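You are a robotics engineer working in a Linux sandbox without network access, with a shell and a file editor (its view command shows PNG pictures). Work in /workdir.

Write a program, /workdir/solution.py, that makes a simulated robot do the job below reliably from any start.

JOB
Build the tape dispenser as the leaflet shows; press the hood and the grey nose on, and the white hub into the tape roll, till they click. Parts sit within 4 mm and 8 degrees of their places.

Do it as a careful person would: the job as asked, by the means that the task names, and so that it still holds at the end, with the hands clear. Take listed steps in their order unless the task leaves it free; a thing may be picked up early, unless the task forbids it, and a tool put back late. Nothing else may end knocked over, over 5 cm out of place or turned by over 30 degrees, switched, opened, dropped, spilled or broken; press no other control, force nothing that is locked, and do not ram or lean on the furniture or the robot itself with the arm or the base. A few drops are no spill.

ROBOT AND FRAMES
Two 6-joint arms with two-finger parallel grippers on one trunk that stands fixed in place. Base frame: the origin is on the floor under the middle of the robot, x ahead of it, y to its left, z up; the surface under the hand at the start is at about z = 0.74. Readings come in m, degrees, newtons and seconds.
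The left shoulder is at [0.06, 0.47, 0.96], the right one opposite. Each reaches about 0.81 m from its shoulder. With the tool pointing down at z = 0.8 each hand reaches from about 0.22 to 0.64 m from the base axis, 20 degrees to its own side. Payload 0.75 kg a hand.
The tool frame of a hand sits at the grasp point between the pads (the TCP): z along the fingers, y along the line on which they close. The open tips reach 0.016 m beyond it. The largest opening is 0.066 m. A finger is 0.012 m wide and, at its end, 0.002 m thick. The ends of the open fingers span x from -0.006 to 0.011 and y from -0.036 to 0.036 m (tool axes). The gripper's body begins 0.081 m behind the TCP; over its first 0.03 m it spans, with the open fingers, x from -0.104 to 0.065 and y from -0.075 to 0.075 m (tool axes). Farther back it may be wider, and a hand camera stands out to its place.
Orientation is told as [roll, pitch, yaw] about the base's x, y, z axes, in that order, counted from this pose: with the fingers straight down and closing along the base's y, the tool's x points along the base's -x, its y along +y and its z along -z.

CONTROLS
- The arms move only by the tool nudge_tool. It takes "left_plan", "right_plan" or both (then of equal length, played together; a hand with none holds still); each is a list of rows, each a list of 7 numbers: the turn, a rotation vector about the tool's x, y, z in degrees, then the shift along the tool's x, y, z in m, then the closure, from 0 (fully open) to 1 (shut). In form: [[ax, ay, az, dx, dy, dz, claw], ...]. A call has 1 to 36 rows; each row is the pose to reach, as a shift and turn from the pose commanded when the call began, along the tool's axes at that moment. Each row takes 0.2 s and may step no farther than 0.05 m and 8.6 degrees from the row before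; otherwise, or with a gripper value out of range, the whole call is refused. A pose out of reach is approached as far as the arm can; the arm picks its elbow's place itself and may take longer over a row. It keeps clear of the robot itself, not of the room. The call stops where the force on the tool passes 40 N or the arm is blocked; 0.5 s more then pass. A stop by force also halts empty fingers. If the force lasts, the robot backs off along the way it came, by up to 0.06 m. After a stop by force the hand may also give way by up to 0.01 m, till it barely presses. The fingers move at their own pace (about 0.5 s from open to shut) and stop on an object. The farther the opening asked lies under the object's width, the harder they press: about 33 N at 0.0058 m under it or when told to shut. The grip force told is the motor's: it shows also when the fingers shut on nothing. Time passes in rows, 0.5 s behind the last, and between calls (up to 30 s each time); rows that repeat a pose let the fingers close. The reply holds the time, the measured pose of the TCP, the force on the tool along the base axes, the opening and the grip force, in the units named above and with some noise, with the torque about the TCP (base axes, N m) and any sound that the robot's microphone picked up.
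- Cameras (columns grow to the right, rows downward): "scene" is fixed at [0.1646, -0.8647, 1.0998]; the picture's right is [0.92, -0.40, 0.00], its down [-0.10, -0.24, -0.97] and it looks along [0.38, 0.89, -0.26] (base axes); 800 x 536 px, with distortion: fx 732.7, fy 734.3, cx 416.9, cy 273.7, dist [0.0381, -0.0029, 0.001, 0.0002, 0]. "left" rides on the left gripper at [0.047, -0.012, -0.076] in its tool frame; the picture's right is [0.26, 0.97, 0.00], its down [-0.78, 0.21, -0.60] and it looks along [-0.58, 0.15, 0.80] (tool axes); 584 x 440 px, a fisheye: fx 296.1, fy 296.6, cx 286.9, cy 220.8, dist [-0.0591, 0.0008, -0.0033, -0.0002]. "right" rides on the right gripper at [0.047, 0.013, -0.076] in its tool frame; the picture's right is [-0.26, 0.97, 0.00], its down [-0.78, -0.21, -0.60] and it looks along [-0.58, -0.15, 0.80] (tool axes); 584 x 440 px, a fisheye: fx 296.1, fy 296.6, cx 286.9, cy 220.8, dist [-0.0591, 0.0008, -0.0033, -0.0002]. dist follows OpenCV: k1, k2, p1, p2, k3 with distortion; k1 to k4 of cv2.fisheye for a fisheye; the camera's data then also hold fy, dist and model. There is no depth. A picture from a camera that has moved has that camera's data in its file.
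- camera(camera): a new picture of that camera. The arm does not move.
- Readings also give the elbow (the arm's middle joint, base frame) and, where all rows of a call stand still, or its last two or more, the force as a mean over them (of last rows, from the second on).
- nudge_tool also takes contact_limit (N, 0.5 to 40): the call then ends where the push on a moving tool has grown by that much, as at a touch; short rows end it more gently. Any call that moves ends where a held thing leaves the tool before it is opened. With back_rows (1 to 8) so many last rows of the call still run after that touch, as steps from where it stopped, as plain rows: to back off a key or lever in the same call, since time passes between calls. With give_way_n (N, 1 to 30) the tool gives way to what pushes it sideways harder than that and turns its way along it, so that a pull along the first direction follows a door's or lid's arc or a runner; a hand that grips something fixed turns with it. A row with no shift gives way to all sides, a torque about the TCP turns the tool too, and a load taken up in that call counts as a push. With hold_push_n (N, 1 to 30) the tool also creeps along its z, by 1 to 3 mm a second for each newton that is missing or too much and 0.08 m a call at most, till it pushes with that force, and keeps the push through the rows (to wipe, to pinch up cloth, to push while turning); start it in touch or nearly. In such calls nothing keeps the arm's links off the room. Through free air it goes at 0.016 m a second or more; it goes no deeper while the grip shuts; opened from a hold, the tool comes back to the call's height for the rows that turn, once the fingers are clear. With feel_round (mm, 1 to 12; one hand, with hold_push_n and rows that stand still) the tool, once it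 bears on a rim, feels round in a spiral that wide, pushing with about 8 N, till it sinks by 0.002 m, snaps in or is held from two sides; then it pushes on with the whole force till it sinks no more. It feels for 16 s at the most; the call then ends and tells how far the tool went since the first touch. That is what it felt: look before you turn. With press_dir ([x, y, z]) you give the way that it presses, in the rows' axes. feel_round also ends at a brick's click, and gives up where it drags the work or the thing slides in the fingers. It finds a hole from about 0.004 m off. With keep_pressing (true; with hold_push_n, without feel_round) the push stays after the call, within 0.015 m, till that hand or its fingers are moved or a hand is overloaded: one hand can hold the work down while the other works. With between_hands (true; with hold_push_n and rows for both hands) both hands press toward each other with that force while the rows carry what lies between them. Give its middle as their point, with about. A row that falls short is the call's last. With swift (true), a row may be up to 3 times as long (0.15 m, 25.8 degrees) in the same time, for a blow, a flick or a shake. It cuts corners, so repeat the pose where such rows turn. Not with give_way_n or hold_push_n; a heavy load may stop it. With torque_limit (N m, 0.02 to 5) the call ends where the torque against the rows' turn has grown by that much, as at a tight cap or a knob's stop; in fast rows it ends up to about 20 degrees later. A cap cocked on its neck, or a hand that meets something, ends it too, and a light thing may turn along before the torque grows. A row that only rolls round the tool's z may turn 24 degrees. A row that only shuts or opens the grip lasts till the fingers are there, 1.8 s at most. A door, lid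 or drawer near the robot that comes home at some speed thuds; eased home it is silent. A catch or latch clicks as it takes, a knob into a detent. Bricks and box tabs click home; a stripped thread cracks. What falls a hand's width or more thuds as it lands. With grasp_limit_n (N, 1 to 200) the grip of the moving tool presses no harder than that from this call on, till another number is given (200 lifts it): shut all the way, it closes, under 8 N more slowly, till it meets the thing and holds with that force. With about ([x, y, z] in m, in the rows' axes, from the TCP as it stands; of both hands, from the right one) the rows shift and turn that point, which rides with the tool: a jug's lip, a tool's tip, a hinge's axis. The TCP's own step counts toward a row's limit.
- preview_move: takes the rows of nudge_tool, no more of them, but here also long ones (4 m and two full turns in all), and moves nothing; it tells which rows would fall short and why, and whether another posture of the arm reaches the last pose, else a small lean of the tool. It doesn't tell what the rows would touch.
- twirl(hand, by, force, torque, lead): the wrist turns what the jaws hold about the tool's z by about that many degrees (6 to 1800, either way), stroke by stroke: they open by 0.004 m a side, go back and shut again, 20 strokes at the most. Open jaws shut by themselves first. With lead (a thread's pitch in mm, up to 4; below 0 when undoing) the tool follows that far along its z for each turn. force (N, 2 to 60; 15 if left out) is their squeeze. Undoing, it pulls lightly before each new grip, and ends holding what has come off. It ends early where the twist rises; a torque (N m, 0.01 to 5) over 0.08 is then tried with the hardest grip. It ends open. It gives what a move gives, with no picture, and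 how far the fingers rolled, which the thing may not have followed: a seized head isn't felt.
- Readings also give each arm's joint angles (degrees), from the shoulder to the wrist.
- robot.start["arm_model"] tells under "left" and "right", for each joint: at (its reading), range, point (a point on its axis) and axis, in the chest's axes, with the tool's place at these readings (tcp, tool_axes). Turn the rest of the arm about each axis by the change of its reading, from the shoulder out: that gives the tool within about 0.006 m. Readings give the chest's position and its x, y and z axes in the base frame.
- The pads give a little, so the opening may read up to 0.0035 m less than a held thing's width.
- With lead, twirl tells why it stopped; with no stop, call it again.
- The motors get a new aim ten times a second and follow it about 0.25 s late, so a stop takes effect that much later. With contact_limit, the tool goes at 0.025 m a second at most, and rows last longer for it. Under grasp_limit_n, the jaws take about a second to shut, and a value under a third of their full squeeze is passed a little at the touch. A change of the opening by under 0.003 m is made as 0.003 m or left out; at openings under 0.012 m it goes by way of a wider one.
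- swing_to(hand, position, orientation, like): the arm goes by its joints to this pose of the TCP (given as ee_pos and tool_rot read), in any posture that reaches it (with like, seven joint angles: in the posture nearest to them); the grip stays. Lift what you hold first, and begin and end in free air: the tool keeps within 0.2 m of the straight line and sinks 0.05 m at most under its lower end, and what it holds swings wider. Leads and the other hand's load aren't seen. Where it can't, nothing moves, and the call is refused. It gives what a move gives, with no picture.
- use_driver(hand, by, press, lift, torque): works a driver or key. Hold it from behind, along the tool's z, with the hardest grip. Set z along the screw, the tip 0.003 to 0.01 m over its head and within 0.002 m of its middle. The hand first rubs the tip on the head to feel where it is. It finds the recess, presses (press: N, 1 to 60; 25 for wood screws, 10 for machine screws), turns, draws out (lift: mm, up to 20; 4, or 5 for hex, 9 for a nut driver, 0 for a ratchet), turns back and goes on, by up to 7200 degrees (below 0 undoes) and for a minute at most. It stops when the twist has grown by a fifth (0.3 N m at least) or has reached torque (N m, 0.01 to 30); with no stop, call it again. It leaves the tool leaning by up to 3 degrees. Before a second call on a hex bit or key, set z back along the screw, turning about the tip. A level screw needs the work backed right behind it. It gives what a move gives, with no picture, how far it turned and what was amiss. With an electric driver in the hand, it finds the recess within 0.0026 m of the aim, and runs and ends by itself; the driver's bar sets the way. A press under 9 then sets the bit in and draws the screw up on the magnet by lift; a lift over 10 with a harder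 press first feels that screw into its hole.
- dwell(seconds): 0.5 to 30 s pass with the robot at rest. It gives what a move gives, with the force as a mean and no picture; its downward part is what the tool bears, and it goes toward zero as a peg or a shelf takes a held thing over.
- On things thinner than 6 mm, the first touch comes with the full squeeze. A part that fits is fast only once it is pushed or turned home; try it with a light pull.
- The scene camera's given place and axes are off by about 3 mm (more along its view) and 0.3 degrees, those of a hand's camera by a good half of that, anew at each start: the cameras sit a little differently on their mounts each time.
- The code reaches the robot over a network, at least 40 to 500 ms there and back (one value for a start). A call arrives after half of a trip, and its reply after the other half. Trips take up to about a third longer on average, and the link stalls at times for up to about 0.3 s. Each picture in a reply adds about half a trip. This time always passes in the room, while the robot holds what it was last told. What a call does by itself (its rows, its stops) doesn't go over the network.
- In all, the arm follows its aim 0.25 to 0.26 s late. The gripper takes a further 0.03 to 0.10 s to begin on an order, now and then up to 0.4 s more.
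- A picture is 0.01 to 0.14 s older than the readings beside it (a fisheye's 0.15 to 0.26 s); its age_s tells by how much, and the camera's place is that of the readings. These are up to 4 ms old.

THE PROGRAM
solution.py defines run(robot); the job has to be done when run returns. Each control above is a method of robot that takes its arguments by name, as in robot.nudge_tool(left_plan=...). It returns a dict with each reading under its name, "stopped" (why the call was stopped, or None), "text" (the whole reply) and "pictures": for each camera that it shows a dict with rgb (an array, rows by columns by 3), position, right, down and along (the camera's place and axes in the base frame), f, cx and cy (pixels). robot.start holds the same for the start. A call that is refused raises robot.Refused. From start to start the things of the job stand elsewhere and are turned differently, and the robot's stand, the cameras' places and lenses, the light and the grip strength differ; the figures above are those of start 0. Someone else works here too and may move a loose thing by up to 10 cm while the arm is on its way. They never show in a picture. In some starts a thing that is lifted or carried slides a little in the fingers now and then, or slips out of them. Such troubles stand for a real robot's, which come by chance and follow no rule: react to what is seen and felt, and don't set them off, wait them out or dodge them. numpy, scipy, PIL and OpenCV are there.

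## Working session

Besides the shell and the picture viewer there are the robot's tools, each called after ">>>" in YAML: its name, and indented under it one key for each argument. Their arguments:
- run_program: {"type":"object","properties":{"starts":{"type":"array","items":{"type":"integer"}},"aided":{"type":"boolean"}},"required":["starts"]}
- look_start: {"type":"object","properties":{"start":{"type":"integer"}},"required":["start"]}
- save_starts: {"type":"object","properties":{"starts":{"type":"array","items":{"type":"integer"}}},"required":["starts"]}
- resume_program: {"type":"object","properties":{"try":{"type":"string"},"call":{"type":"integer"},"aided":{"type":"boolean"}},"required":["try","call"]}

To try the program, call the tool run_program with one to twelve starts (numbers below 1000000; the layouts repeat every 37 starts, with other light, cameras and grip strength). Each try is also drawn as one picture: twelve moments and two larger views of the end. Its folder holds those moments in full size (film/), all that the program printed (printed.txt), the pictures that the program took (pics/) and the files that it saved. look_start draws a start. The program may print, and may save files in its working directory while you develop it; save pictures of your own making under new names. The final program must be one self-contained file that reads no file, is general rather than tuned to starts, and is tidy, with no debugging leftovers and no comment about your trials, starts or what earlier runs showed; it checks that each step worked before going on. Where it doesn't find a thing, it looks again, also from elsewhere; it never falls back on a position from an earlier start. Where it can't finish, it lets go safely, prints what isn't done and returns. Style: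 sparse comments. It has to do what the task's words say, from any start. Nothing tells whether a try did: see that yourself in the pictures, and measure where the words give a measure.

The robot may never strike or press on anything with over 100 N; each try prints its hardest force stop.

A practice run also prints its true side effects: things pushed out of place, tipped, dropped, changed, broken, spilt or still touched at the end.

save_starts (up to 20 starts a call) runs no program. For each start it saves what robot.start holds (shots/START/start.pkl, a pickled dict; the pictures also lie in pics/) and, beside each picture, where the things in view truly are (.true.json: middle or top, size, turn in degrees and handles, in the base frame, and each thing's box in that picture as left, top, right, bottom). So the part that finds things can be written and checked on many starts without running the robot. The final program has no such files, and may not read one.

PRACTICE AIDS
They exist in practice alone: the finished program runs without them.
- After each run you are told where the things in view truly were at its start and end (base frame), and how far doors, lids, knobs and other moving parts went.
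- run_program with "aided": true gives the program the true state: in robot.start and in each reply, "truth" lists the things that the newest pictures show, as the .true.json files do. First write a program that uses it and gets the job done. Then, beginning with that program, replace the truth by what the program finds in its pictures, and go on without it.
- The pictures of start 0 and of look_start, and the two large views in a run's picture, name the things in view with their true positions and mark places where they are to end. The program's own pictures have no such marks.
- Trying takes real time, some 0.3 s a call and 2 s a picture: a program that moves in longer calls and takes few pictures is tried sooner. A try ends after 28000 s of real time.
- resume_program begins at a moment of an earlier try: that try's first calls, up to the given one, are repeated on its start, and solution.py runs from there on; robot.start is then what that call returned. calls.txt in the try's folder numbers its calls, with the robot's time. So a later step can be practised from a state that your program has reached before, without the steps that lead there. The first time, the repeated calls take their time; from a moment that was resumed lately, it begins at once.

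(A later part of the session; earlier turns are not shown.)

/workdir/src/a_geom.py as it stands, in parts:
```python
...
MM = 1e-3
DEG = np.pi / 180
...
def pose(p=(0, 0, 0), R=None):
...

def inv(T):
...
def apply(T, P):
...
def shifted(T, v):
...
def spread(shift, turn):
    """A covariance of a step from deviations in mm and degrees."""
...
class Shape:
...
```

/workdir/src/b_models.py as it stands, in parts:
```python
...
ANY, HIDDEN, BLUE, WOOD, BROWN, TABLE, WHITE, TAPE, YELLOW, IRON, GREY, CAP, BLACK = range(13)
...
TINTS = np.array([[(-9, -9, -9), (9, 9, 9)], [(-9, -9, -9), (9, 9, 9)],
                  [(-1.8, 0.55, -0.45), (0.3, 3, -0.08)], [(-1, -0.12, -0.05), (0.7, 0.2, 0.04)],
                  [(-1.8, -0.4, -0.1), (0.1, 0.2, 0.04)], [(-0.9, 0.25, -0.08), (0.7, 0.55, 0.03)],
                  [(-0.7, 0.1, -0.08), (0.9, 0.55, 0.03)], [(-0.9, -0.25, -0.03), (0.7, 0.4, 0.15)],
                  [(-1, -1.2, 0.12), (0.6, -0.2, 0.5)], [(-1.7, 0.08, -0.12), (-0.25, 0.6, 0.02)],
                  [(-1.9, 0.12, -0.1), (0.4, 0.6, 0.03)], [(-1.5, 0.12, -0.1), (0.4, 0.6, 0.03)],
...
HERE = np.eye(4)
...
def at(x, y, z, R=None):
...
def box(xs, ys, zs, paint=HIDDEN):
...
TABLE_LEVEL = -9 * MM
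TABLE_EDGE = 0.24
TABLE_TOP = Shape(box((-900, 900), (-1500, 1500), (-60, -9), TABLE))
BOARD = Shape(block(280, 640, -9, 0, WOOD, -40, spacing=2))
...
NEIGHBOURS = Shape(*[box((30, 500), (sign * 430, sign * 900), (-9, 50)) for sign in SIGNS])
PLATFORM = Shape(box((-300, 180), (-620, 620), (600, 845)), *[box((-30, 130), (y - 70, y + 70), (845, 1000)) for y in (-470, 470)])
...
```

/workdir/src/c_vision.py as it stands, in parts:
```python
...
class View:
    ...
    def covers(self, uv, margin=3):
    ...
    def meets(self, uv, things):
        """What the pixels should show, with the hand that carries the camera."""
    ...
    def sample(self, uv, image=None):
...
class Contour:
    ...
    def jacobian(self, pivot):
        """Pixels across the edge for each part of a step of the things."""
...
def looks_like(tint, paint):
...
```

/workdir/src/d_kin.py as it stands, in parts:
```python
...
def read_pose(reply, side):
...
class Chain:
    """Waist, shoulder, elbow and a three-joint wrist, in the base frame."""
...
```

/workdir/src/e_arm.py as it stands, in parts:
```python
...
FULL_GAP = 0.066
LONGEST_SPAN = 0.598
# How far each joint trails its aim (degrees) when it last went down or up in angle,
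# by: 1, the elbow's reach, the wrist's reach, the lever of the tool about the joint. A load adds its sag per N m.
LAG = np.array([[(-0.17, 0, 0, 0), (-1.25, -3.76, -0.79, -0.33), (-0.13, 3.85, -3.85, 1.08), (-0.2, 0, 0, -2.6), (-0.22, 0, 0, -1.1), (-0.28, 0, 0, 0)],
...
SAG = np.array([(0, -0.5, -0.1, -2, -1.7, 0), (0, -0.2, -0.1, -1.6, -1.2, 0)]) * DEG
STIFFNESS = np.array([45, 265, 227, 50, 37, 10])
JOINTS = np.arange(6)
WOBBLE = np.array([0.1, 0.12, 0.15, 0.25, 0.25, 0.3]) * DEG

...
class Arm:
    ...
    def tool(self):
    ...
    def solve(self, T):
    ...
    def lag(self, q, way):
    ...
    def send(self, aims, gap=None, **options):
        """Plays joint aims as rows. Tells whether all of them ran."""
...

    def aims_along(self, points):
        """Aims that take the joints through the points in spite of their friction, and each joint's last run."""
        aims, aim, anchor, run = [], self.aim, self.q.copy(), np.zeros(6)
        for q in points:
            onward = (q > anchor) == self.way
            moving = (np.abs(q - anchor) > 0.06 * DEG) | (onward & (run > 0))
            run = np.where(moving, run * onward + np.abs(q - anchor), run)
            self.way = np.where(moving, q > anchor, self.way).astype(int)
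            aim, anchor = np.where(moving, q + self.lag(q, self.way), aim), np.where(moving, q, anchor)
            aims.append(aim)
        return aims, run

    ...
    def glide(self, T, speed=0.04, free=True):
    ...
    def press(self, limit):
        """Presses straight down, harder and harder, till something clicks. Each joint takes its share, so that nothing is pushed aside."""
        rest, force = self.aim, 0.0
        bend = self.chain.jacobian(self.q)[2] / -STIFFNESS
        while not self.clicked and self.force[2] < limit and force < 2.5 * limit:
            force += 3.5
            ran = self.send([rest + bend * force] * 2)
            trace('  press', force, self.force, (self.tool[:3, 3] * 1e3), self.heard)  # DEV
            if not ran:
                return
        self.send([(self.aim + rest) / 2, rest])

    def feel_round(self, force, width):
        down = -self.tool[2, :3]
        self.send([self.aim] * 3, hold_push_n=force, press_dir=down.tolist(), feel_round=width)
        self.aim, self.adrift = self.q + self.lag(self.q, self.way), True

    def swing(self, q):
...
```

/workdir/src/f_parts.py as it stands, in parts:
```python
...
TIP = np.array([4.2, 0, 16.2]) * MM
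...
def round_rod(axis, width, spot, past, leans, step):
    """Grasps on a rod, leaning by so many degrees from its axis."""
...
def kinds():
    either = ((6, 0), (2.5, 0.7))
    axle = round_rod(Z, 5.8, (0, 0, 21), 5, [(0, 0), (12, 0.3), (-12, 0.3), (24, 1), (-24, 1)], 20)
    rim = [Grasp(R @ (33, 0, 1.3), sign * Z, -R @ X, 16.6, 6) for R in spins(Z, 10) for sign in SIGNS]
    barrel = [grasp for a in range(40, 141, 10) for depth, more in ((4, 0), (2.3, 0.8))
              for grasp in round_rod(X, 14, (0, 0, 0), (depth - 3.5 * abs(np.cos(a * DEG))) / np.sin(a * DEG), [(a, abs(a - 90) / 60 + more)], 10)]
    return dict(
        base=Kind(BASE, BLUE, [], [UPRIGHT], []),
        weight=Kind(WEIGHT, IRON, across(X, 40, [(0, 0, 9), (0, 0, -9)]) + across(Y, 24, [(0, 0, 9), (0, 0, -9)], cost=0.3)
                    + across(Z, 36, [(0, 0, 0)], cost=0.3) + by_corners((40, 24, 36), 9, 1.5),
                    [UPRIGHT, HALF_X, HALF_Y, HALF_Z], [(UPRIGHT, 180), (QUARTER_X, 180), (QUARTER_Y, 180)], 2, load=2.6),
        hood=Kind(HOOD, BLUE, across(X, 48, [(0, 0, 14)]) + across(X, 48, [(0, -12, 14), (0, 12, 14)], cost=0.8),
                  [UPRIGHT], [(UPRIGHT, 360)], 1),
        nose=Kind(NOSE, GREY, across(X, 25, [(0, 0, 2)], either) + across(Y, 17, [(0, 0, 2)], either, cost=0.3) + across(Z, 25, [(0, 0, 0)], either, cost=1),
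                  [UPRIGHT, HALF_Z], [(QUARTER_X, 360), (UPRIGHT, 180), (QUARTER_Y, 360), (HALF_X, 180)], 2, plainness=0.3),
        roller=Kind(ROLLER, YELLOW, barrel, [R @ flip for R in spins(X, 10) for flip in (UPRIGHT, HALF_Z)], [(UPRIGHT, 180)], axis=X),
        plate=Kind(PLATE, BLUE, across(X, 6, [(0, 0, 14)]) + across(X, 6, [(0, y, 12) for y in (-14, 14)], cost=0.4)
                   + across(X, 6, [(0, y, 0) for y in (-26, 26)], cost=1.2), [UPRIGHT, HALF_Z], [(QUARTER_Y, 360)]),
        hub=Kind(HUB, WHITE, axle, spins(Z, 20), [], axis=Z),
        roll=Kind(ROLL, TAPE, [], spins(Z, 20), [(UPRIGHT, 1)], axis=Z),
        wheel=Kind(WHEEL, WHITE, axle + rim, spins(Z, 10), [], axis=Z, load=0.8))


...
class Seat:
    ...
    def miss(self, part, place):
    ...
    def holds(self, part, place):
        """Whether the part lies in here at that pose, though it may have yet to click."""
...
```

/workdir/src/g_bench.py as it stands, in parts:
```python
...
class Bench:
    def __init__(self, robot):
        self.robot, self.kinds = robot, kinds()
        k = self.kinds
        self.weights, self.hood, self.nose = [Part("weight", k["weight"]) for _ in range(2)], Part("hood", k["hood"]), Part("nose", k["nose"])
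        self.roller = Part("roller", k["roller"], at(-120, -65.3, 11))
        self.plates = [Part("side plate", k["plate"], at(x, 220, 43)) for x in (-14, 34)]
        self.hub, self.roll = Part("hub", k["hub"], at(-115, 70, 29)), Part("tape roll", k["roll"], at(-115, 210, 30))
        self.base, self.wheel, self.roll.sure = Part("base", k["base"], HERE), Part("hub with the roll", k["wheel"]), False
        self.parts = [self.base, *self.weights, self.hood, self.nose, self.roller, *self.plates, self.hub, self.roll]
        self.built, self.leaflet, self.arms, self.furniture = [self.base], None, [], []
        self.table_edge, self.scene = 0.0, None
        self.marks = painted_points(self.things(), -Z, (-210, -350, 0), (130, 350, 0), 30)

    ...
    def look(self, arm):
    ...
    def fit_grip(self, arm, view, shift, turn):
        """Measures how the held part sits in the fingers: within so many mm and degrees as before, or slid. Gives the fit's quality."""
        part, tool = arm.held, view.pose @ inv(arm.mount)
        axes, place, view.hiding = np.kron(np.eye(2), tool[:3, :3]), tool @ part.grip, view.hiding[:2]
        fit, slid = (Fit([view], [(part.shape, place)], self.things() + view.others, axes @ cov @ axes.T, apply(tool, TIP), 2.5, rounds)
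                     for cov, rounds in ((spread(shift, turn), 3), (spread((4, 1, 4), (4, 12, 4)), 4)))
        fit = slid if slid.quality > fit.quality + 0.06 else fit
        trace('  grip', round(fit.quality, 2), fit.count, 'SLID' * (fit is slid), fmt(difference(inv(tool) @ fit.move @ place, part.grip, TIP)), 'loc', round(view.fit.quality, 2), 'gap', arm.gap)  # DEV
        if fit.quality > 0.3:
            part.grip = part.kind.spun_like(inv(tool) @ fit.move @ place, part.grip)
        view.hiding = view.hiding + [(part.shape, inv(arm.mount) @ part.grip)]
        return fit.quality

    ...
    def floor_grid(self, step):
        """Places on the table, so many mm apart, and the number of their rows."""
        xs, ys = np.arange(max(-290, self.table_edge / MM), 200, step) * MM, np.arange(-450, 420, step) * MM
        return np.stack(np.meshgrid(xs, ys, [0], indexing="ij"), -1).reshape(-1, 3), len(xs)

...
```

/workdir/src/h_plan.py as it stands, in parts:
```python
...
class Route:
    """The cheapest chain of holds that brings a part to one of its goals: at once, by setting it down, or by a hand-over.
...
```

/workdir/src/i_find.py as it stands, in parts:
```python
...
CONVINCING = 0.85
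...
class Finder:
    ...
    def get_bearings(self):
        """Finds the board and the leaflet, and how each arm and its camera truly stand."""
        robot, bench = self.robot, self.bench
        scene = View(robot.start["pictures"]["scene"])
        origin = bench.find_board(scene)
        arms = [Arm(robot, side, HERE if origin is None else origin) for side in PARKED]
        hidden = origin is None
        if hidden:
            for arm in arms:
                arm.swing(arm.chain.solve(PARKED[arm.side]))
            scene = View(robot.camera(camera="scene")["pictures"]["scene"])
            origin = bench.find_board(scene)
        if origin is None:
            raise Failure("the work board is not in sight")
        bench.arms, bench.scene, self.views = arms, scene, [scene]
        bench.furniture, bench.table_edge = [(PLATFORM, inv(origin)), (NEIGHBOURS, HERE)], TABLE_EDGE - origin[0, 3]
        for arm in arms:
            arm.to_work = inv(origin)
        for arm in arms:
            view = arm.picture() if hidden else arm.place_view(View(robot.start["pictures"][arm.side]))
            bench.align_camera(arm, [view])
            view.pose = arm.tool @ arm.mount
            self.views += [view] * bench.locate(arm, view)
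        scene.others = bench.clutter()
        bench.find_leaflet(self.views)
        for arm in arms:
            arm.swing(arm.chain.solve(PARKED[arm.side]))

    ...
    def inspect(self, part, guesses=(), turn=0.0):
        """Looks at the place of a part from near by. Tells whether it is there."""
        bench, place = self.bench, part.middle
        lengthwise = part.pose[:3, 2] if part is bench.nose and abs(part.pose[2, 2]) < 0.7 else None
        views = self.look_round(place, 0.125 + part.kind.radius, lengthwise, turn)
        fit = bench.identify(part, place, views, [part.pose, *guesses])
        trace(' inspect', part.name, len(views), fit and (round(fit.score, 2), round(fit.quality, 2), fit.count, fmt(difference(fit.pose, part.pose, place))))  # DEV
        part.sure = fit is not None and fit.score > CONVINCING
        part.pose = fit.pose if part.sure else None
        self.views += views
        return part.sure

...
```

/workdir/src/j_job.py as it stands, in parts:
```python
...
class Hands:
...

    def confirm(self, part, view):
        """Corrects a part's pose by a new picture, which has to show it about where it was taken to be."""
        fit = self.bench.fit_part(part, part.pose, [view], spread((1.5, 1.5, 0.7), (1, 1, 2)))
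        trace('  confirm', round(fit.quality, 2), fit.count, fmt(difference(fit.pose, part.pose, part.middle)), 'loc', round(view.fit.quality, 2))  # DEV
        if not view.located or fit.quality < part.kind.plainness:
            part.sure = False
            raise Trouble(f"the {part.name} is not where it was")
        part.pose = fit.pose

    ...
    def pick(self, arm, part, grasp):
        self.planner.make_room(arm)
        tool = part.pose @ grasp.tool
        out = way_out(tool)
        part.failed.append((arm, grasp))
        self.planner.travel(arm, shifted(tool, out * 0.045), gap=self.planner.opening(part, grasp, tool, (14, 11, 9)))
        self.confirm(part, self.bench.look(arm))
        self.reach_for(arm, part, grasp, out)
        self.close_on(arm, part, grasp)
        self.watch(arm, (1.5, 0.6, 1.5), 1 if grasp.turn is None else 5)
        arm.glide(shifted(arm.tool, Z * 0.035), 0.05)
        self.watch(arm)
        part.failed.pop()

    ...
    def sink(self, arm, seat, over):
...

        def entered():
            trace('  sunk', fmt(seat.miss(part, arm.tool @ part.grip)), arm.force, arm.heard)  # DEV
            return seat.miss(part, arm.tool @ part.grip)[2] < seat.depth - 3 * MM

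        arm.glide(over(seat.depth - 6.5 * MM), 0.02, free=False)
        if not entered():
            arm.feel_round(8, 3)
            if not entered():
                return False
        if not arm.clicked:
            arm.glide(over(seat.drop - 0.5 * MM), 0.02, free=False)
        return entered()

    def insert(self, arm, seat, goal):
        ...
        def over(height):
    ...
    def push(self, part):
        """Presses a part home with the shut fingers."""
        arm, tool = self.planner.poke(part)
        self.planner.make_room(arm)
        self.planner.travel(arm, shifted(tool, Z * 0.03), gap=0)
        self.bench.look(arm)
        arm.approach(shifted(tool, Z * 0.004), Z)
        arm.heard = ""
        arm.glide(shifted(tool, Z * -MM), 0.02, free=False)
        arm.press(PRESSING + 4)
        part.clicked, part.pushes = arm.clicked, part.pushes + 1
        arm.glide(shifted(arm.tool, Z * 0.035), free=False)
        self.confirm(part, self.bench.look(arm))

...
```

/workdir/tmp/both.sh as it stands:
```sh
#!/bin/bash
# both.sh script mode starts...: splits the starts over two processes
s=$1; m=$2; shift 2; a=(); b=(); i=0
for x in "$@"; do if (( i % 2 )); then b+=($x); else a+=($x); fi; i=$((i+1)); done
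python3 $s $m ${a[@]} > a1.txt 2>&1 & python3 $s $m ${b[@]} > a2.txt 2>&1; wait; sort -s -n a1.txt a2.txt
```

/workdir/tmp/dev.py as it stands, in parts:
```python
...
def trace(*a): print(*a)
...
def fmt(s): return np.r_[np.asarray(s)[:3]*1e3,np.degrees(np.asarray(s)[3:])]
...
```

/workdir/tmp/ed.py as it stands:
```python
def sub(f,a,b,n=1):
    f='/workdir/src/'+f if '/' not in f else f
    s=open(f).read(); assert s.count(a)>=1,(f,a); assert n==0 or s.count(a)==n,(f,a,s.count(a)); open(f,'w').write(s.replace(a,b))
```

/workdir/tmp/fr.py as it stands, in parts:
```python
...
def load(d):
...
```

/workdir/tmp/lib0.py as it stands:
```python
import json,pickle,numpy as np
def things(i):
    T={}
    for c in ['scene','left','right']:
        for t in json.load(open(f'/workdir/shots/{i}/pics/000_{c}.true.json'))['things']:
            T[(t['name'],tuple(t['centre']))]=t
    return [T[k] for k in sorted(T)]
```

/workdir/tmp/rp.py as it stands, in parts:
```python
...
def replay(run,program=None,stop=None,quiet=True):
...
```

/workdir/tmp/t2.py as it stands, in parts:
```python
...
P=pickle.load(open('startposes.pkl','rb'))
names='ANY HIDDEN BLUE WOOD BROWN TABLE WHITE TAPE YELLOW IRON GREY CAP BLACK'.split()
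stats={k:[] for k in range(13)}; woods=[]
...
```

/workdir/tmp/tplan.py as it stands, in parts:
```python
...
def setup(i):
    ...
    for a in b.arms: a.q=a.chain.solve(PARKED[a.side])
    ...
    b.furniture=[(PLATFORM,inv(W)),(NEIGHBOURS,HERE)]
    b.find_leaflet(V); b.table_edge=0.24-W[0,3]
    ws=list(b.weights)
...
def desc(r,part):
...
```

View /workdir/tmp/o.png

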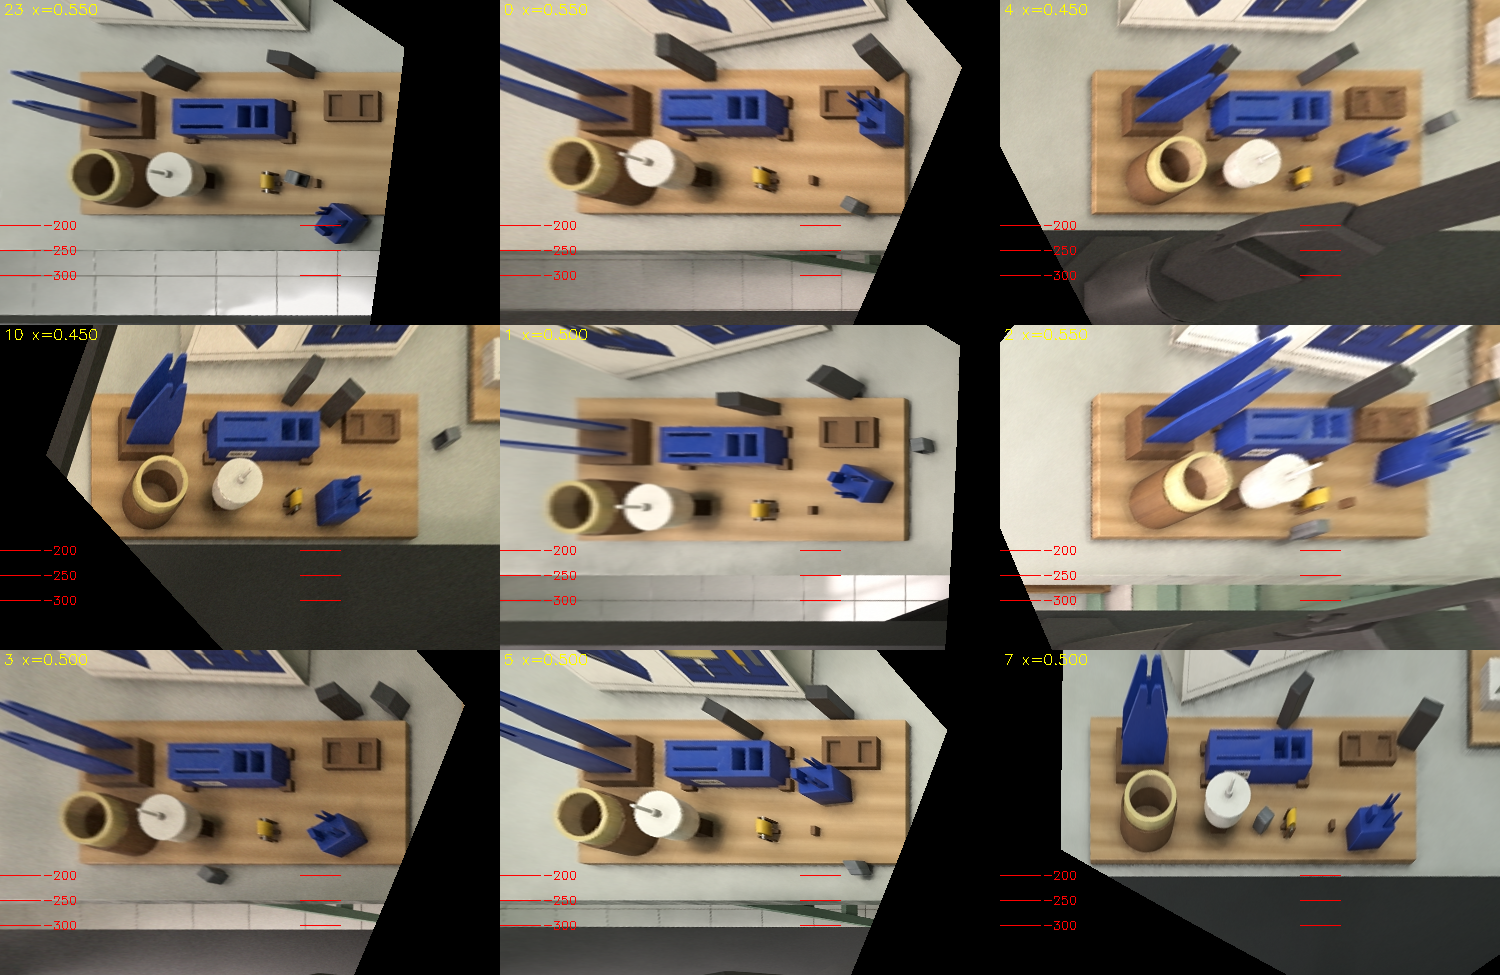

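```bash
cd /workdir/tmp && cat > tint2.py <<'EOF'
from rp import *
names='ANY HIDDEN BLUE WOOD BROWN TABLE WHITE TAPE YELLOW IRON GREY CAP BLACK'.split()
run=sys.argv[1]; G,L=replay(run,stop=int(sys.argv[2]))
out={}
for l in L:
    v=l.view
    if not v.located: continue
    uv=np.mgrid[4:v.size[0]:5,4:v.size[1]:5].reshape(2,-1).T.astype(float); uv=uv[v.covers(uv,12)]
    m=[v.meets(uv+d,l.things+l.others) for d in((0,0),(2.5,2.5),(-2.5,-2.5),(2.5,-2.5),(-2.5,2.5))]
    ok=np.all([(k[2]==m[0][2])&((k[1]*m[0][1]).sum(1)>0.9) for k in m],axis=0)
    t=G['tints'](v.sample(uv,cv2.blur(v.rgb,(3,3))))-v.balance
    for p in np.unique(m[0][2]):
        for up in(0,1):
            s=ok&(m[0][2]==p)&((m[0][1][:,2]>0.7)==up); out.setdefault((p,up),[]).append(t[s])
for (p,up),t in sorted(out.items()):
    t=np.vstack(t)
    if p>1 and len(t)>30: print(names[p],'top' if up else 'side',len(t),np.percentile(t,3,axis=0),np.percentile(t,97,axis=0),'|',*TINTS[p],'like %.2f'%looks_like(t,p).mean())
EOF
(python3 tint2.py 014_start23 170 > a1.txt 2>&1 & python3 tint2.py 014_start0 270 > a2.txt 2>&1; wait; cat a1.txt; echo; cat a2.txt)
```

```text
BLUE side 4351 [-1.79  0.32 -0.35] [-0.48  1.8  -0.08] | [-1.8   0.55 -0.45] [ 0.3   3.   -0.08] like 0.96
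BLUE top 15385 [-1.21  0.73 -0.26] [ 0.04  1.73 -0.15] | [-1.8   0.55 -0.45] [ 0.3   3.   -0.08] like 1.00
WOOD top 65116 [-0.49 -0.06 -0.02] [0.21 0.06 0.02] | [-1.   -0.12 -0.05] [0.7  0.2  0.04] like 1.00
BROWN side 250 [-1.45 -0.36 -0.06] [-0.83 -0.09  0.03] | [-1.8 -0.4 -0.1] [0.1  0.2  0.04] like 1.00
BROWN top 2227 [-1.04 -0.12 -0.06] [-0.28  0.07  0.02] | [-1.8 -0.4 -0.1] [0.1  0.2  0.04] like 1.00
TABLE top 48725 [-0.83  0.39 -0.05] [0.54 0.47 0.04] | [-0.9   0.25 -0.08] [0.7  0.55 0.03] like 0.97
WHITE side 66 [-0.57  0.18 -0.05] [ 0.05  0.34 -0.01] | [-0.7   0.1  -0.08] [0.9  0.55 0.03] like 1.00
WHITE top 4673 [ 0.3   0.38 -0.06] [ 0.55  0.45 -0.02] | [-0.7   0.1  -0.08] [0.9  0.55 0.03] like 1.00
TAPE top 225 [-0.01 -0.03 -0.06] [0.57 0.44 0.12] | [-0.9  -0.25 -0.03] [0.7  0.4  0.15] like 0.99
YELLOW side 36 [-0.86 -0.98  0.34] [-0.17 -0.82  0.41] | [-1.   -1.2   0.12] [ 0.6 -0.2  0.5] like 1.00
YELLOW top 240 [-0.3  -0.93  0.18] [ 0.14 -0.35  0.44] | [-1.   -1.2   0.12] [ 0.6 -0.2  0.5] like 1.00
IRON side 3271 [-1.53  0.07 -0.21] [-0.7   0.88  0.  ] | [-1.7   0.08 -0.12] [-0.25  0.6   0.02] like 0.91
IRON top 7516 [-0.83  0.47 -0.08] [-0.36  0.52 -0.02] | [-1.7   0.08 -0.12] [-0.25  0.6   0.02] like 1.00
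GREY top 134 [-0.23  0.48 -0.06] [-0.07  0.54 -0.02] | [-1.9   0.12 -0.1 ] [0.4  0.6  0.03] like 1.00
CAP side 164 [-0.84  0.19 -0.07] [-0.52  0.41 -0.02] | [-1.5   0.12 -0.1 ] [0.4  0.6  0.03] like 1.00
CAP top 40 [-0.17  0.49 -0.05] [-0.1   0.53 -0.03] | [-1.5   0.12 -0.1 ] [0.4  0.6  0.03] like 1.00
BLACK side 15330 [-2.    0.12 -0.1 ] [-0.6   0.53  0.02] | [-2.6   0.05 -0.12] [-0.3   0.6   0.06] like 0.99
BLACK top 235 [-1.76  0.07 -0.07] [-0.78  0.44  0.  ] | [-2.6   0.05 -0.12] [-0.3   0.6   0.06] like 1.00

BLUE side 9940 [-1.97  0.29 -0.34] [-0.41  1.93 -0.12] | [-1.8   0.55 -0.45] [ 0.3   3.   -0.08] like 0.93
BLUE top 29280 [-1.29  0.71 -0.26] [ 0.05  1.67 -0.16] | [-1.8   0.55 -0.45] [ 0.3   3.   -0.08] like 1.00
WOOD top 112711 [-0.48 -0.06 -0.02] [0.19 0.06 0.02] | [-1.   -0.12 -0.05] [0.7  0.2  0.04] like 1.00
BROWN side 821 [-1.65 -0.34 -0.06] [-0.89 -0.14  0.02] | [-1.8 -0.4 -0.1] [0.1  0.2  0.04] like 1.00
BROWN top 9336 [-1.01 -0.13 -0.06] [-0.2   0.05 -0.01] | [-1.8 -0.4 -0.1] [0.1  0.2  0.04] like 1.00
TABLE top 80408 [-1.55  0.37 -0.05] [0.42 0.47 0.08] | [-0.9   0.25 -0.08] [0.7  0.55 0.03] like 0.95
WHITE side 426 [-0.56  0.04 -0.04] [-0.17  0.21  0.  ] | [-0.7   0.1  -0.08] [0.9  0.55 0.03] like 0.98
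WHITE top 3210 [ 0.23  0.39 -0.06] [ 0.5   0.48 -0.03] | [-0.7   0.1  -0.08] [0.9  0.55 0.03] like 1.00
TAPE side 263 [-0.78 -0.14 -0.  ] [-0.39 -0.01  0.1 ] | [-0.9  -0.25 -0.03] [0.7  0.4  0.15] like 1.00
TAPE top 376 [ 0.05 -0.02 -0.04] [0.42 0.46 0.12] | [-0.9  -0.25 -0.03] [0.7  0.4  0.15] like 0.99
YELLOW side 76 [-1.31 -1.18  0.35] [-0.26 -0.79  0.53] | [-1.   -1.2   0.12] [ 0.6 -0.2  0.5] like 0.93
YELLOW top 677 [-1.12 -1.07  0.17] [ 0.12 -0.26  0.5 ] | [-1.   -1.2   0.12] [ 0.6 -0.2  0.5] like 0.99
IRON side 2490 [-1.6   0.07 -0.17] [-0.89  0.67 -0.02] | [-1.7   0.08 -0.12] [-0.25  0.6   0.02] like 0.97
IRON top 3780 [-0.81  0.44 -0.08] [-0.32  0.49 -0.04] | [-1.7   0.08 -0.12] [-0.25  0.6   0.02] like 1.00
GREY side 92 [-0.9   0.25 -0.11] [-0.55  0.51 -0.03] | [-1.9   0.12 -0.1 ] [0.4  0.6  0.03] like 0.99
GREY top 219 [-0.97  0.43 -0.06] [ 0.36  0.52 -0.03] | [-1.9   0.12 -0.1 ] [0.4  0.6  0.03] like 1.00
CAP side 555 [-1.06  0.17 -0.05] [-0.34  0.42 -0.  ] | [-1.5   0.12 -0.1 ] [0.4  0.6  0.03] like 1.00
CAP top 707 [-0.38  0.45 -0.06] [ 0.08  0.51 -0.04] | [-1.5   0.12 -0.1 ] [0.4  0.6  0.03] like 1.00
BLACK side 25169 [-2.07  0.03 -0.17] [-0.76  0.76  0.02] | [-2.6   0.05 -0.12] [-0.3   0.6   0.06] like 0.95
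```

```bash
cd /workdir && cp -r src versions/v2 && cd tmp && cat > e1.py <<'EOF'
from ed import sub
# table edge, tints
sub('b_models.py','''TABLE_EDGE = 0.24
TABLE_TOP = Shape(box((-900, 900), (-1500, 1500), (-60, -9), TABLE))''','''TABLE_TOP = Shape(box((-250, 900), (-1500, 1500), (-60, -9), TABLE))''')
sub('b_models.py','[(-1.8, 0.55, -0.45), (0.3, 3, -0.08)]','[(-2, 0.5, -0.45), (0.3, 3, -0.08)]')
sub('b_models.py','[(-1.7, 0.08, -0.12), (-0.25, 0.6, 0.02)]','[(-1.9, 0.05, -0.2), (-0.25, 0.85, 0.02)]')
sub('g_bench.py','''        self.table_edge, self.scene = 0.0, None
''','''        self.scene = None
''')
sub('g_bench.py','np.arange(max(-290, self.table_edge / MM), 200, step)','np.arange(-244, 200, step)')
sub('i_find.py','''bench.furniture, bench.table_edge = [(PLATFORM, inv(origin)), (NEIGHBOURS, HERE)], TABLE_EDGE - origin[0, 3]''','''bench.furniture = [(PLATFORM, inv(origin)), (NEIGHBOURS, HERE)]''')
# slid fit
sub('g_bench.py','(spread((4, 1, 4), (4, 12, 4)), 4)))\n        fit = slid if slid.quality > fit.quality + 0.06 else fit','(spread((4, 1, 4), (2, 12, 2)), 4)))\n        fit = slid if slid.quality > fit.quality + 0.06 and slid.quality * slid.count > 1.1 * fit.quality * fit.count else fit')
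# axle
sub('f_parts.py','round_rod(Z, 5.8, (0, 0, 21), 5,','round_rod(Z, 5.8, (0, 0, 21), 3.8,')
# acceptance
sub('i_find.py','''        part.sure = fit is not None and fit.score > CONVINCING
''','''        expected = fit and any(np.linalg.norm(apply(fit.pose, part.kind.middle) - apply(T, part.kind.middle)) < 3 * MM for T in (part.pose, *guesses))
        part.sure = fit is not None and (fit.score > CONVINCING or fit.quality > (0.36 if expected else 0.55))
''')
sub('j_job.py','def confirm(self, part, view):','def confirm(self, part, view, lenience=1.0):')
sub('j_job.py','fit.quality < part.kind.plainness:\n            part.sure','fit.quality * lenience < part.kind.plainness:\n            part.sure')
sub('j_job.py','''        self.confirm(part, self.bench.look(arm))
        trace(' seated\'''','''        self.confirm(part, self.bench.look(arm), 1.35)
        trace(' seated\'''')
sub('j_job.py','''        arm.glide(shifted(arm.tool, Z * 0.035), free=False)
        self.confirm(part, self.bench.look(arm))''','''        arm.glide(shifted(arm.tool, Z * 0.035), free=False)
        self.confirm(part, self.bench.look(arm), 1.35)''')
# sink
sub('j_job.py','''        def entered():
            trace('  sunk', fmt(seat.miss(part, arm.tool @ part.grip)), arm.force, arm.heard)  # DEV
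            return seat.miss(part, arm.tool @ part.grip)[2] < seat.depth - 3 * MM

        arm.glide(over(seat.depth - 6.5 * MM), 0.02, free=False)
        if not entered():
            arm.feel_round(8, 3)
            if not entered():
                return False
        if not arm.clicked:
            arm.glide(over(seat.drop - 0.5 * MM), 0.02, free=False)
        return entered()
''','''        def height():
            trace('  sunk', fmt(seat.miss(part, arm.tool @ part.grip)), arm.force, arm.heard)  # DEV
            return seat.miss(part, arm.tool @ part.grip)[2]

        # On the rim, the play in the joints makes the part seem some mm lower than it is.
        lowest = seat.drop - 0.5 * MM
        for depth in (6.5 * MM, 9 * MM):
            arm.glide(over(max(seat.depth - depth, lowest)), 0.02, free=False)
            if height() < seat.depth - 4.7 * MM:
                arm.glide(over(lowest), 0.02, free=False)
                break
        else:
            arm.feel_round(8, 3)
        return arm.clicked or height() < seat.drop + 3.5 * MM
''')
sub('e_arm.py','''        self.send([self.aim] * 3, hold_push_n=force, press_dir=down.tolist(), feel_round=width)
        self.aim, self.adrift = self.q + self.lag(self.q, self.way), True
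''','''        if self.send([self.aim] * 3, hold_push_n=force, press_dir=down.tolist(), feel_round=width):
            self.aim, self.adrift = self.q + self.lag(self.q, self.way), True
''')
# stairs
sub('e_arm.py','''STIFFNESS = np.array([45, 265, 227, 50, 37, 10])
''','''STIFFNESS = np.array([45, 265, 227, 50, 37, 10])
FRICTION = np.array([(0.5, 5.6, 4.4, 0, 0.3, 0), (-0.5, -2.6, -3.2, 0, -0.3, 0)])
''')
sub('e_arm.py','''    def aims_along(self, points):
        """Aims that take the joints through the points in spite of their friction, and each joint's last run."""
        aims, aim, anchor, run = [], self.aim, self.q.copy(), np.zeros(6)
        for q in points:
''','''    def in_turns(self, points):
        """Where the arm is so stretched that friction would read as a blow, shoulder and elbow take turns. Yields points and the idle joint."""
        for a, b in zip([self.q, *points], points):
            way, J = (b > a).astype(int), self.chain.jacobian(b)[:3]
            if np.linalg.norm(np.linalg.lstsq(J.T, FRICTION[way, JOINTS], rcond=None)[0]) < SEEMING or way[1] == way[2]:
                yield b, None
                continue
            lowering = 1 if way[1] else 2
            step = 5 * DEG if np.linalg.norm(J @ (b - a)) > 0.012 else DEG
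            stairs = np.linspace(a, b, 2 + int(abs(b[2] - a[2]) / step))
            for c, d in zip(stairs, stairs[1:]):
                half, end = self.chain.tool(np.where(JOINTS == lowering, c, d)), self.chain.tool(d)
                half = self.chain.solve(pose(half[:3, 3] + (end - half)[:3, 2] * self.chain.hand, end[:3, :3]))
                yield from [(half, lowering)] * 2 + [(d, 3 - lowering)] * 2

    def aims_along(self, points):
        """Aims that take the joints through the points in spite of their friction, and each joint's last run."""
        aims, aim, anchor, run = [], self.aim, self.q.copy(), np.zeros(6)
        for q, idle in self.in_turns(points):
''')
sub('e_arm.py','''            aims.append(aim)
        return aims, run''','''            if idle:
                side = np.full(6, self.way[3 - idle])
                aim[idle] = (anchor + 0.72 * self.lag(q, side) + 0.28 * self.lag(q, 1 - side))[idle]
            aims.append(aim)
        return aims, run''')
sub('e_arm.py','''LONGEST_SPAN = 0.598
''','''LONGEST_SPAN = 0.598
SEEMING = 31
''')
sub('e_arm.py','''        rest, force = self.aim, 0.0
''','''        slackened = self.q + (self.lag(self.q, self.way) + self.lag(self.q, 1 - self.way)) / 2
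        rest, force = np.where(JOINTS == 2, slackened, self.aim), 0.0
''')
EOF
python3 e1.py && cat > seem.py <<'EOF'
from dev import *
st=pickle.load(open('../runs/014_start16/log.pkl','rb'))['start']; c=Chain(st['arm_model']['right'],st['chest position'])
for q in([32,65.5,48.5,38.6,18,-31],[32,60,53,28,25,-20],[44,67.4,44.6,-52,29,62],[44,60.7,48,-44,35,54],[27,61.3,51.6,49,39,-70],[29,54,52,18,67,111],[32,59.5,51,40,53,99],[46,43,69,14,53,124],[30,50,60,10,60,0],[30,50,60,10,30,0],[30,40,80,10,60,0]):
    q=np.array(q)*DEG; J=c.jacobian(q)[:3]
    print(np.degrees(q),[[round(np.linalg.norm(np.linalg.lstsq(J.T,FRICTION[np.array([1,a,b,1,w,1]),JOINTS],rcond=None)[0])) for w in(0,1)] for a,b in((0,1),(1,0),(0,0),(1,1))])
EOF
python3 seem.py; python3 fr.py '014*' | grep 0.0001
```

```text
[ 32.   65.5  48.5  38.6  18.  -31. ] [[37, 39], [34, 32], [8, 8], [6, 8]]
[ 32.  60.  53.  28.  25. -20.] [[30, 32], [27, 25], [8, 8], [5, 6]]
[ 44.   67.4  44.6 -52.   29.   62. ] [[33, 35], [29, 27], [8, 8], [6, 8]]
[ 44.   60.7  48.  -44.   35.   54. ] [[28, 30], [25, 22], [8, 8], [5, 7]]
[ 27.   61.3  51.6  49.   39.  -70. ] [[25, 27], [24, 21], [9, 8], [5, 6]]
[ 29.  54.  52.  18.  67. 111.] [[18, 19], [16, 14], [10, 10], [5, 6]]
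[32.  59.5 51.  40.  53.  99. ] [[20, 22], [19, 17], [9, 9], [5, 6]]
[ 46.  43.  69.  14.  53. 124.] [[19, 21], [17, 15], [10, 10], [5, 6]]
[30. 50. 60. 10. 60.  0.] [[19, 20], [16, 15], [10, 10], [5, 6]]
[30. 50. 60. 10. 30.  0.] [[26, 28], [23, 21], [8, 9], [5, 6]]
[30. 40. 80. 10. 60.  0.] [[18, 20], [15, 14], [11, 11], [6, 6]]
s/014_start0 left 31 0.0001 [-0.44  2.14  4.37  0.32  2.11 13.39  0.75 -0.36 -5.1 ] rms 3.46 of 10.53
s/014_start0 right 74 0.0001 [-0.09  4.25  3.25  0.12 -0.09 12.77  1.63  0.96  2.97] rms 5.14 of 9.96
/014_start10 left 58 0.0001 [ 0.14  3.57  3.77  0.52  0.69  7.55  0.83 -0.12  2.21] rms 3.26 of 7.15
/014_start10 right 83 0.0001 [0.08 3.87 3.85 0.11 0.65 8.48 1.33 0.69 2.41] rms 3.67 of 7.97
/014_start16 left 25 0.0001 [-0.35  4.2   3.59  0.08  1.39 14.97  1.4   0.04  1.02] rms 3.91 of 11.81
/014_start16 right 29 0.0001 [ 0.04  3.33  3.67  0.48  1.16  5.3   0.27 -0.45  1.93] rms 3.45 of 10.59
/014_start23 left 55 0.0001 [-0.18  3.45  4.13 -0.17  0.24 12.09  0.63  1.16 -5.46] rms 3.87 of 9.66
```

```bash
cd /workdir/tmp && cat > seem2.py <<'EOF'
from dev import *
out=[]
for d in sorted(glob.glob('../runs/01[234]*')):
    D=pickle.load(open(d+'/log.pkl','rb')); st=D['start']; ch={s:Chain(st['arm_model'][s],st['chest position']) for s in('left','right')}; q={s:ch[s].solve(read_pose(st,s)) for s in ch}
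    for i,(n,k,r) in enumerate(D['log']):
        if n=='camera': continue
        s='left' if 'left_plan' in k or k.get('hand')=='left' else 'right'; c=ch[s]; a=q[s]; b=q[s]=c.solve(read_pose(r,s))
        if n!='nudge_tool' or 'hold_push_n' in k or not np.isfinite(a+b).all(): continue
        way=(b>a).astype(int); stop=bool(r['stopped'])
        if not stop and (way[1]==way[2] or np.abs(b-a)[1:3].min()<0.4*DEG): continue
        if stop: way[1:3]=(0,1) if np.array(k[s+'_plan'])[-1,3:6]@c.tool(a)[2,:3]>0 else (1,0)
        f=max(np.linalg.norm(np.linalg.lstsq(c.jacobian(p)[:3].T,FRICTION[way,JOINTS],rcond=None)[0]) for p in np.linspace(a,b,5))
        out.append((way[1],stop,0.02<r[s+'_finger_gap']<0.041 and k[s+'_plan'][-1][6]==1,round(f),d[-10:],i+1))
for w in(0,1):
  for load in(False,True):
    for stop in(False,True):
        print('lift' if w==0 else 'lower','weight' if load else 'light','STOP' if stop else 'ok',sorted(o[3] for o in out if o[:3]==(w,stop,load))[::1 if stop else -1][:40])
EOF
python3 seem2.py
```

```text
lift light ok [34, 33, 32, 31, 30, 29, 29, 28, 28, 28, 28, 28, 28, 27, 27, 27, 27, 27, 27, 27, 27, 26, 26, 26, 26, 26, 26, 26, 26, 26, 26, 25, 25, 25, 25, 25, 25, 25, 25, 25]
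lift light STOP []
lift weight ok [34, 33, 31, 30, 27, 24, 24, 24, 23, 23, 23, 22, 22, 22, 22, 21, 21, 21, 20, 20, 20, 19, 19, 19, 18, 18, 18, 18, 18, 18, 18, 18, 17]
lift weight STOP [26, 27, 27, 27, 27, 27, 27, 28, 28, 28, 28, 29, 29, 29, 29, 29, 29, 29, 30, 30, 30, 30, 30, 31, 31, 31, 31, 31, 31, 32, 32, 32, 33, 33, 34, 34, 34, 35, 35, 35]
lower light ok [32, 31, 30, 30, 29, 28, 28, 28, 27, 27, 27, 27, 26, 26, 26, 26, 24, 24, 23, 23, 23, 23, 23, 23, 23, 23, 22, 22, 22, 22, 22, 22, 22, 22, 21, 21, 21, 21, 21, 20]
lower light STOP []
lower weight ok [25, 22, 22, 21, 20, 20, 19, 19, 19, 19, 18, 18, 18, 18, 17, 17, 17, 17, 17, 16, 16, 16, 16, 16, 16, 16, 15, 15, 15, 15, 15, 15, 15, 14, 14, 14, 13]
lower weight STOP [19]
```

```bash
cd /workdir/tmp && cat > e2.py <<'EOF'
from ed import sub
sub('e_arm.py','''            if np.linalg.norm(np.linalg.lstsq(J.T, FRICTION[way, JOINTS], rcond=None)[0]) < SEEMING or way[1] == way[2]:
''','''            lifted = self.held.kind.load if self.held and way[2] else 0
            seeming = np.linalg.norm(np.linalg.lstsq(J.T, FRICTION[way, JOINTS], rcond=None)[0]) * (1 + 0.15 * lifted)
            if seeming < 31 or way[1] == way[2]:
''')
sub('e_arm.py','''SEEMING = 31
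''','')
EOF
python3 e2.py; sed -i 's/; b.table_edge=0.24-W\[0,3\]//' tplan.py
cat > tpl2.py <<'EOF'
from tplan import *
for i in map(int,sys.argv[2:]):
    b,W=setup(i); line=f'{i} {W[:2,3]}'; t0=time.time()
    b.weights[0].pose,b.weights[1].pose=at(0,-38,24),at(0,-70,24); b.hood.pose=at(0,-54,22); b.nose.pose=at(0,-72,60.5); b.roller.pose=at(0,-38,56.25)
    home=[p.pose for p in b.plates]
    for order in((0,1),(1,0)):
        for xs in((19,-19),(-19,19)):
            for p,T in zip(b.plates,home): p.pose=T
            line+=f'\n{i}    {order}{xs}'
            for k,x in zip(order,xs):
                p=b.plates[k]; G=[at(x,42,47)@pose(R=R) for R in p.kind.same]; r=Route(b,p,G); r=r if r.legs else Route(b,p,G,1); line+=' | '+'E'*r.ease+desc(r,p); p.pose=G[0]
    print(line,'%.0fs'%(time.time()-t0),flush=True)
EOF
timeout 570 ./both.sh tpl2.py b 0 16 18 23 26 4 6 2
```

```text
0 [ 0.55 -0.07]
0    (0, 1)(19, -19) | Einf  | 2.7 L6:50>50s
0    (0, 1)(-19, 19) | 2.5 L6:50>50s | 11.3 L6:50>31a,R6:53>30s
0    (1, 0)(19, -19) | 11.3 L6:50>31a,R6:53>30s | 2.5 L6:50>50s
0    (1, 0)(-19, 19) | 3.9 L6:50>50s | Einf  12s
2 [ 0.55 -0.07]
2    (0, 1)(19, -19) | Einf  | 2.7 L6:50>50s
2    (0, 1)(-19, 19) | 2.5 L6:50>50s | 11.3 L6:50>31a,R6:53>30s
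2    (1, 0)(19, -19) | 11.3 L6:50>31a,R6:53>30s | 2.5 L6:50>50s
2    (1, 0)(-19, 19) | 3.9 L6:50>50s | Einf  12s
4 [0.45 0.08]
4    (0, 1)(19, -19) | 0.1 L6:10>10s | 0.1 L6:10>10s
4    (0, 1)(-19, 19) | 0.1 L6:10>10s | 0.1 L6:10>10s
4    (1, 0)(19, -19) | 0.1 L6:10>10s | 0.1 L6:10>10s
4    (1, 0)(-19, 19) | 0.1 L6:10>10s | 0.1 L6:10>10s 10s
6 [0.5  0.03]
6    (0, 1)(19, -19) | 0.6 L6:30>30s | 0.2 L6:20>20s
6    (0, 1)(-19, 19) | 0.2 L6:20>20s | 0.5 L6:30>30s
6    (1, 0)(19, -19) | 0.5 L6:30>30s | 0.2 L6:20>20s
6    (1, 0)(-19, 19) | 0.2 L6:20>20s | 0.5 L6:30>30s 8s
16 [0.55 0.03]
16    (0, 1)(19, -19) | 2.6 L6:30>30s | 0.7 L6:40>40s
16    (0, 1)(-19, 19) | 0.7 L6:40>40s | 1.7 L6:50>50s
16    (1, 0)(19, -19) | 2.6 L6:30>30s | 0.7 L6:40>40s
16    (1, 0)(-19, 19) | 0.9 L6:30>30s | 1.7 L6:50>50s 6s
18 [0.55 0.03]
18    (0, 1)(19, -19) | 2.6 L6:30>30s | 0.7 L6:40>40s
18    (0, 1)(-19, 19) | 0.7 L6:40>40s | 1.7 L6:50>50s
18    (1, 0)(19, -19) | 2.6 L6:30>30s | 0.7 L6:40>40s
18    (1, 0)(-19, 19) | 0.9 L6:30>30s | 1.7 L6:50>50s 6s
23 [0.55 0.08]
23    (0, 1)(19, -19) | 1.2 L6:30>30s | 0.4 L6:30>30s
23    (0, 1)(-19, 19) | 0.4 L6:30>30s | 1.0 L6:40>40s
23    (1, 0)(19, -19) | 1.2 L6:30>30s | 0.4 L6:30>30s
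23    (1, 0)(-19, 19) | 0.4 L6:30>30s | 1.0 L6:40>40s 7s
26 [ 0.55 -0.02]
26    (0, 1)(19, -19) | 4.1 L6:50>50s | 1.4 L6:50>50s
26    (0, 1)(-19, 19) | 1.4 L6:50>50s | 2.9 L6:50>50s
26    (1, 0)(19, -19) | 4.2 L6:50>50s | 1.4 L6:50>50s
26    (1, 0)(-19, 19) | 2.5 L6:30>30s | 2.9 L6:50>50s 5s
```

```bash
cd /workdir/tmp && cat > tpl3.py <<'EOF'
from tplan import *
b,W=setup(0)
b.weights[0].pose,b.weights[1].pose=at(0,-38,24),at(0,-70,24); b.hood.pose=at(0,-54,22); b.nose.pose=at(0,-72,60.5); b.roller.pose=at(0,-38,56.25)
old=Route.search
def search(self,first,last,goals,own):
    def show(c):
        for h in np.argsort(c)[:16]:
            a,g=self.holds[h]
            if np.isfinite(c[h]): print('  ',a.side,'%.1f'%c[h],(apply(g.tool,TIP)*1e3).round(),g.tool[:3,2],g.tool[0,1].round())
    print('first',np.isfinite(first).sum()); show(first); print('last',np.isfinite(last.min(0)).sum()); show(last.min(0)); t=time.time(); old(self,first,last,goals,own); print(time.time()-t,len(self.checked))
Route.search=search
p=b.plates[0]; G=[at(19,42,47)@pose(R=R) for R in p.kind.same]; r=Route(b,p,G); print(desc(r,p))
EOF
python3 tpl3.py
```

```text
first 80
   left 0.2 [ 0. -2.  8.] [ 0.   -0.34 -0.94] -1.0
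   left 0.2 [ 0. -3.  9.] [ 0.   -0.5  -0.87] 1.0
   left 0.2 [ 0. -3.  9.] [ 0.   -0.5  -0.87] -1.0
   left 0.2 [ 0. -2.  8.] [ 0.   -0.34 -0.94] 1.0
   left 0.3 [ 0. -4.  9.] [ 0.   -0.64 -0.77] 1.0
   left 0.3 [ 0. -4.  9.] [ 0.   -0.64 -0.77] -1.0
   left 0.5 [ 0. 12.  6.] [ 0.   -0.34 -0.94] -1.0
   left 0.5 [ 0. -5. 10.] [ 0.   -0.77 -0.64] 1.0
   left 0.5 [ 0. -5. 10.] [ 0.   -0.77 -0.64] -1.0
   left 0.5 [ 0. 12.  6.] [ 0.   -0.34 -0.94] 1.0
   left 0.5 [ 0. -1.  8.] [ 0.   -0.17 -0.98] -1.0
   left 0.6 [ 0. 11.  7.] [ 0.   -0.5  -0.87] 1.0
   left 0.6 [ 0. 11.  7.] [ 0.   -0.5  -0.87] -1.0
   left 0.6 [  0. -17.   7.] [ 0.   -0.5  -0.87] -1.0
   left 0.6 [  0. -17.   7.] [ 0.   -0.5  -0.87] 1.0
   left 0.7 [  0. -16.   6.] [ 0.   -0.34 -0.94] -1.0
last 16
   right 1.8 [ 0. -9.  8.] [ 0.    0.77 -0.64] 1.0
   right 1.8 [0. 9. 8.] [ 0.   -0.77 -0.64] -1.0
   right 2.4 [ 0. 10.  7.] [ 0.   -0.64 -0.77] -1.0
   right 2.4 [  0. -10.   7.] [ 0.    0.64 -0.77] 1.0
   right 3.1 [0. 4. 9.] [ 0.    0.64 -0.77] 1.0
   right 3.1 [ 0. -4.  9.] [ 0.   -0.64 -0.77] -1.0
   right 3.1 [ 0. 23. -5.] [ 0.   -0.5  -0.87] -1.0
   right 3.1 [  0. -23.  -5.] [ 0.    0.5  -0.87] 1.0
   right 3.4 [ 0.  5. 10.] [ 0.    0.77 -0.64] 1.0
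   right 3.4 [ 0. -5. 10.] [ 0.   -0.77 -0.64] -1.0
   right 3.4 [  0. -22.  -5.] [ 0.    0.64 -0.77] 1.0
   right 3.4 [ 0. 22. -5.] [ 0.   -0.64 -0.77] -1.0
   right 3.9 [ 0. 10.  7.] [ 0.   -0.64 -0.77] 1.0
   right 3.9 [  0. -10.   7.] [ 0.    0.64 -0.77] -1.0
   right 6.0 [ 0. 19.  8.] [ 0.    0.77 -0.64] -1.0
   right 6.0 [  0. -19.   8.] [ 0.   -0.77 -0.64] 1.0
1.1077349185943604 110
inf 
```

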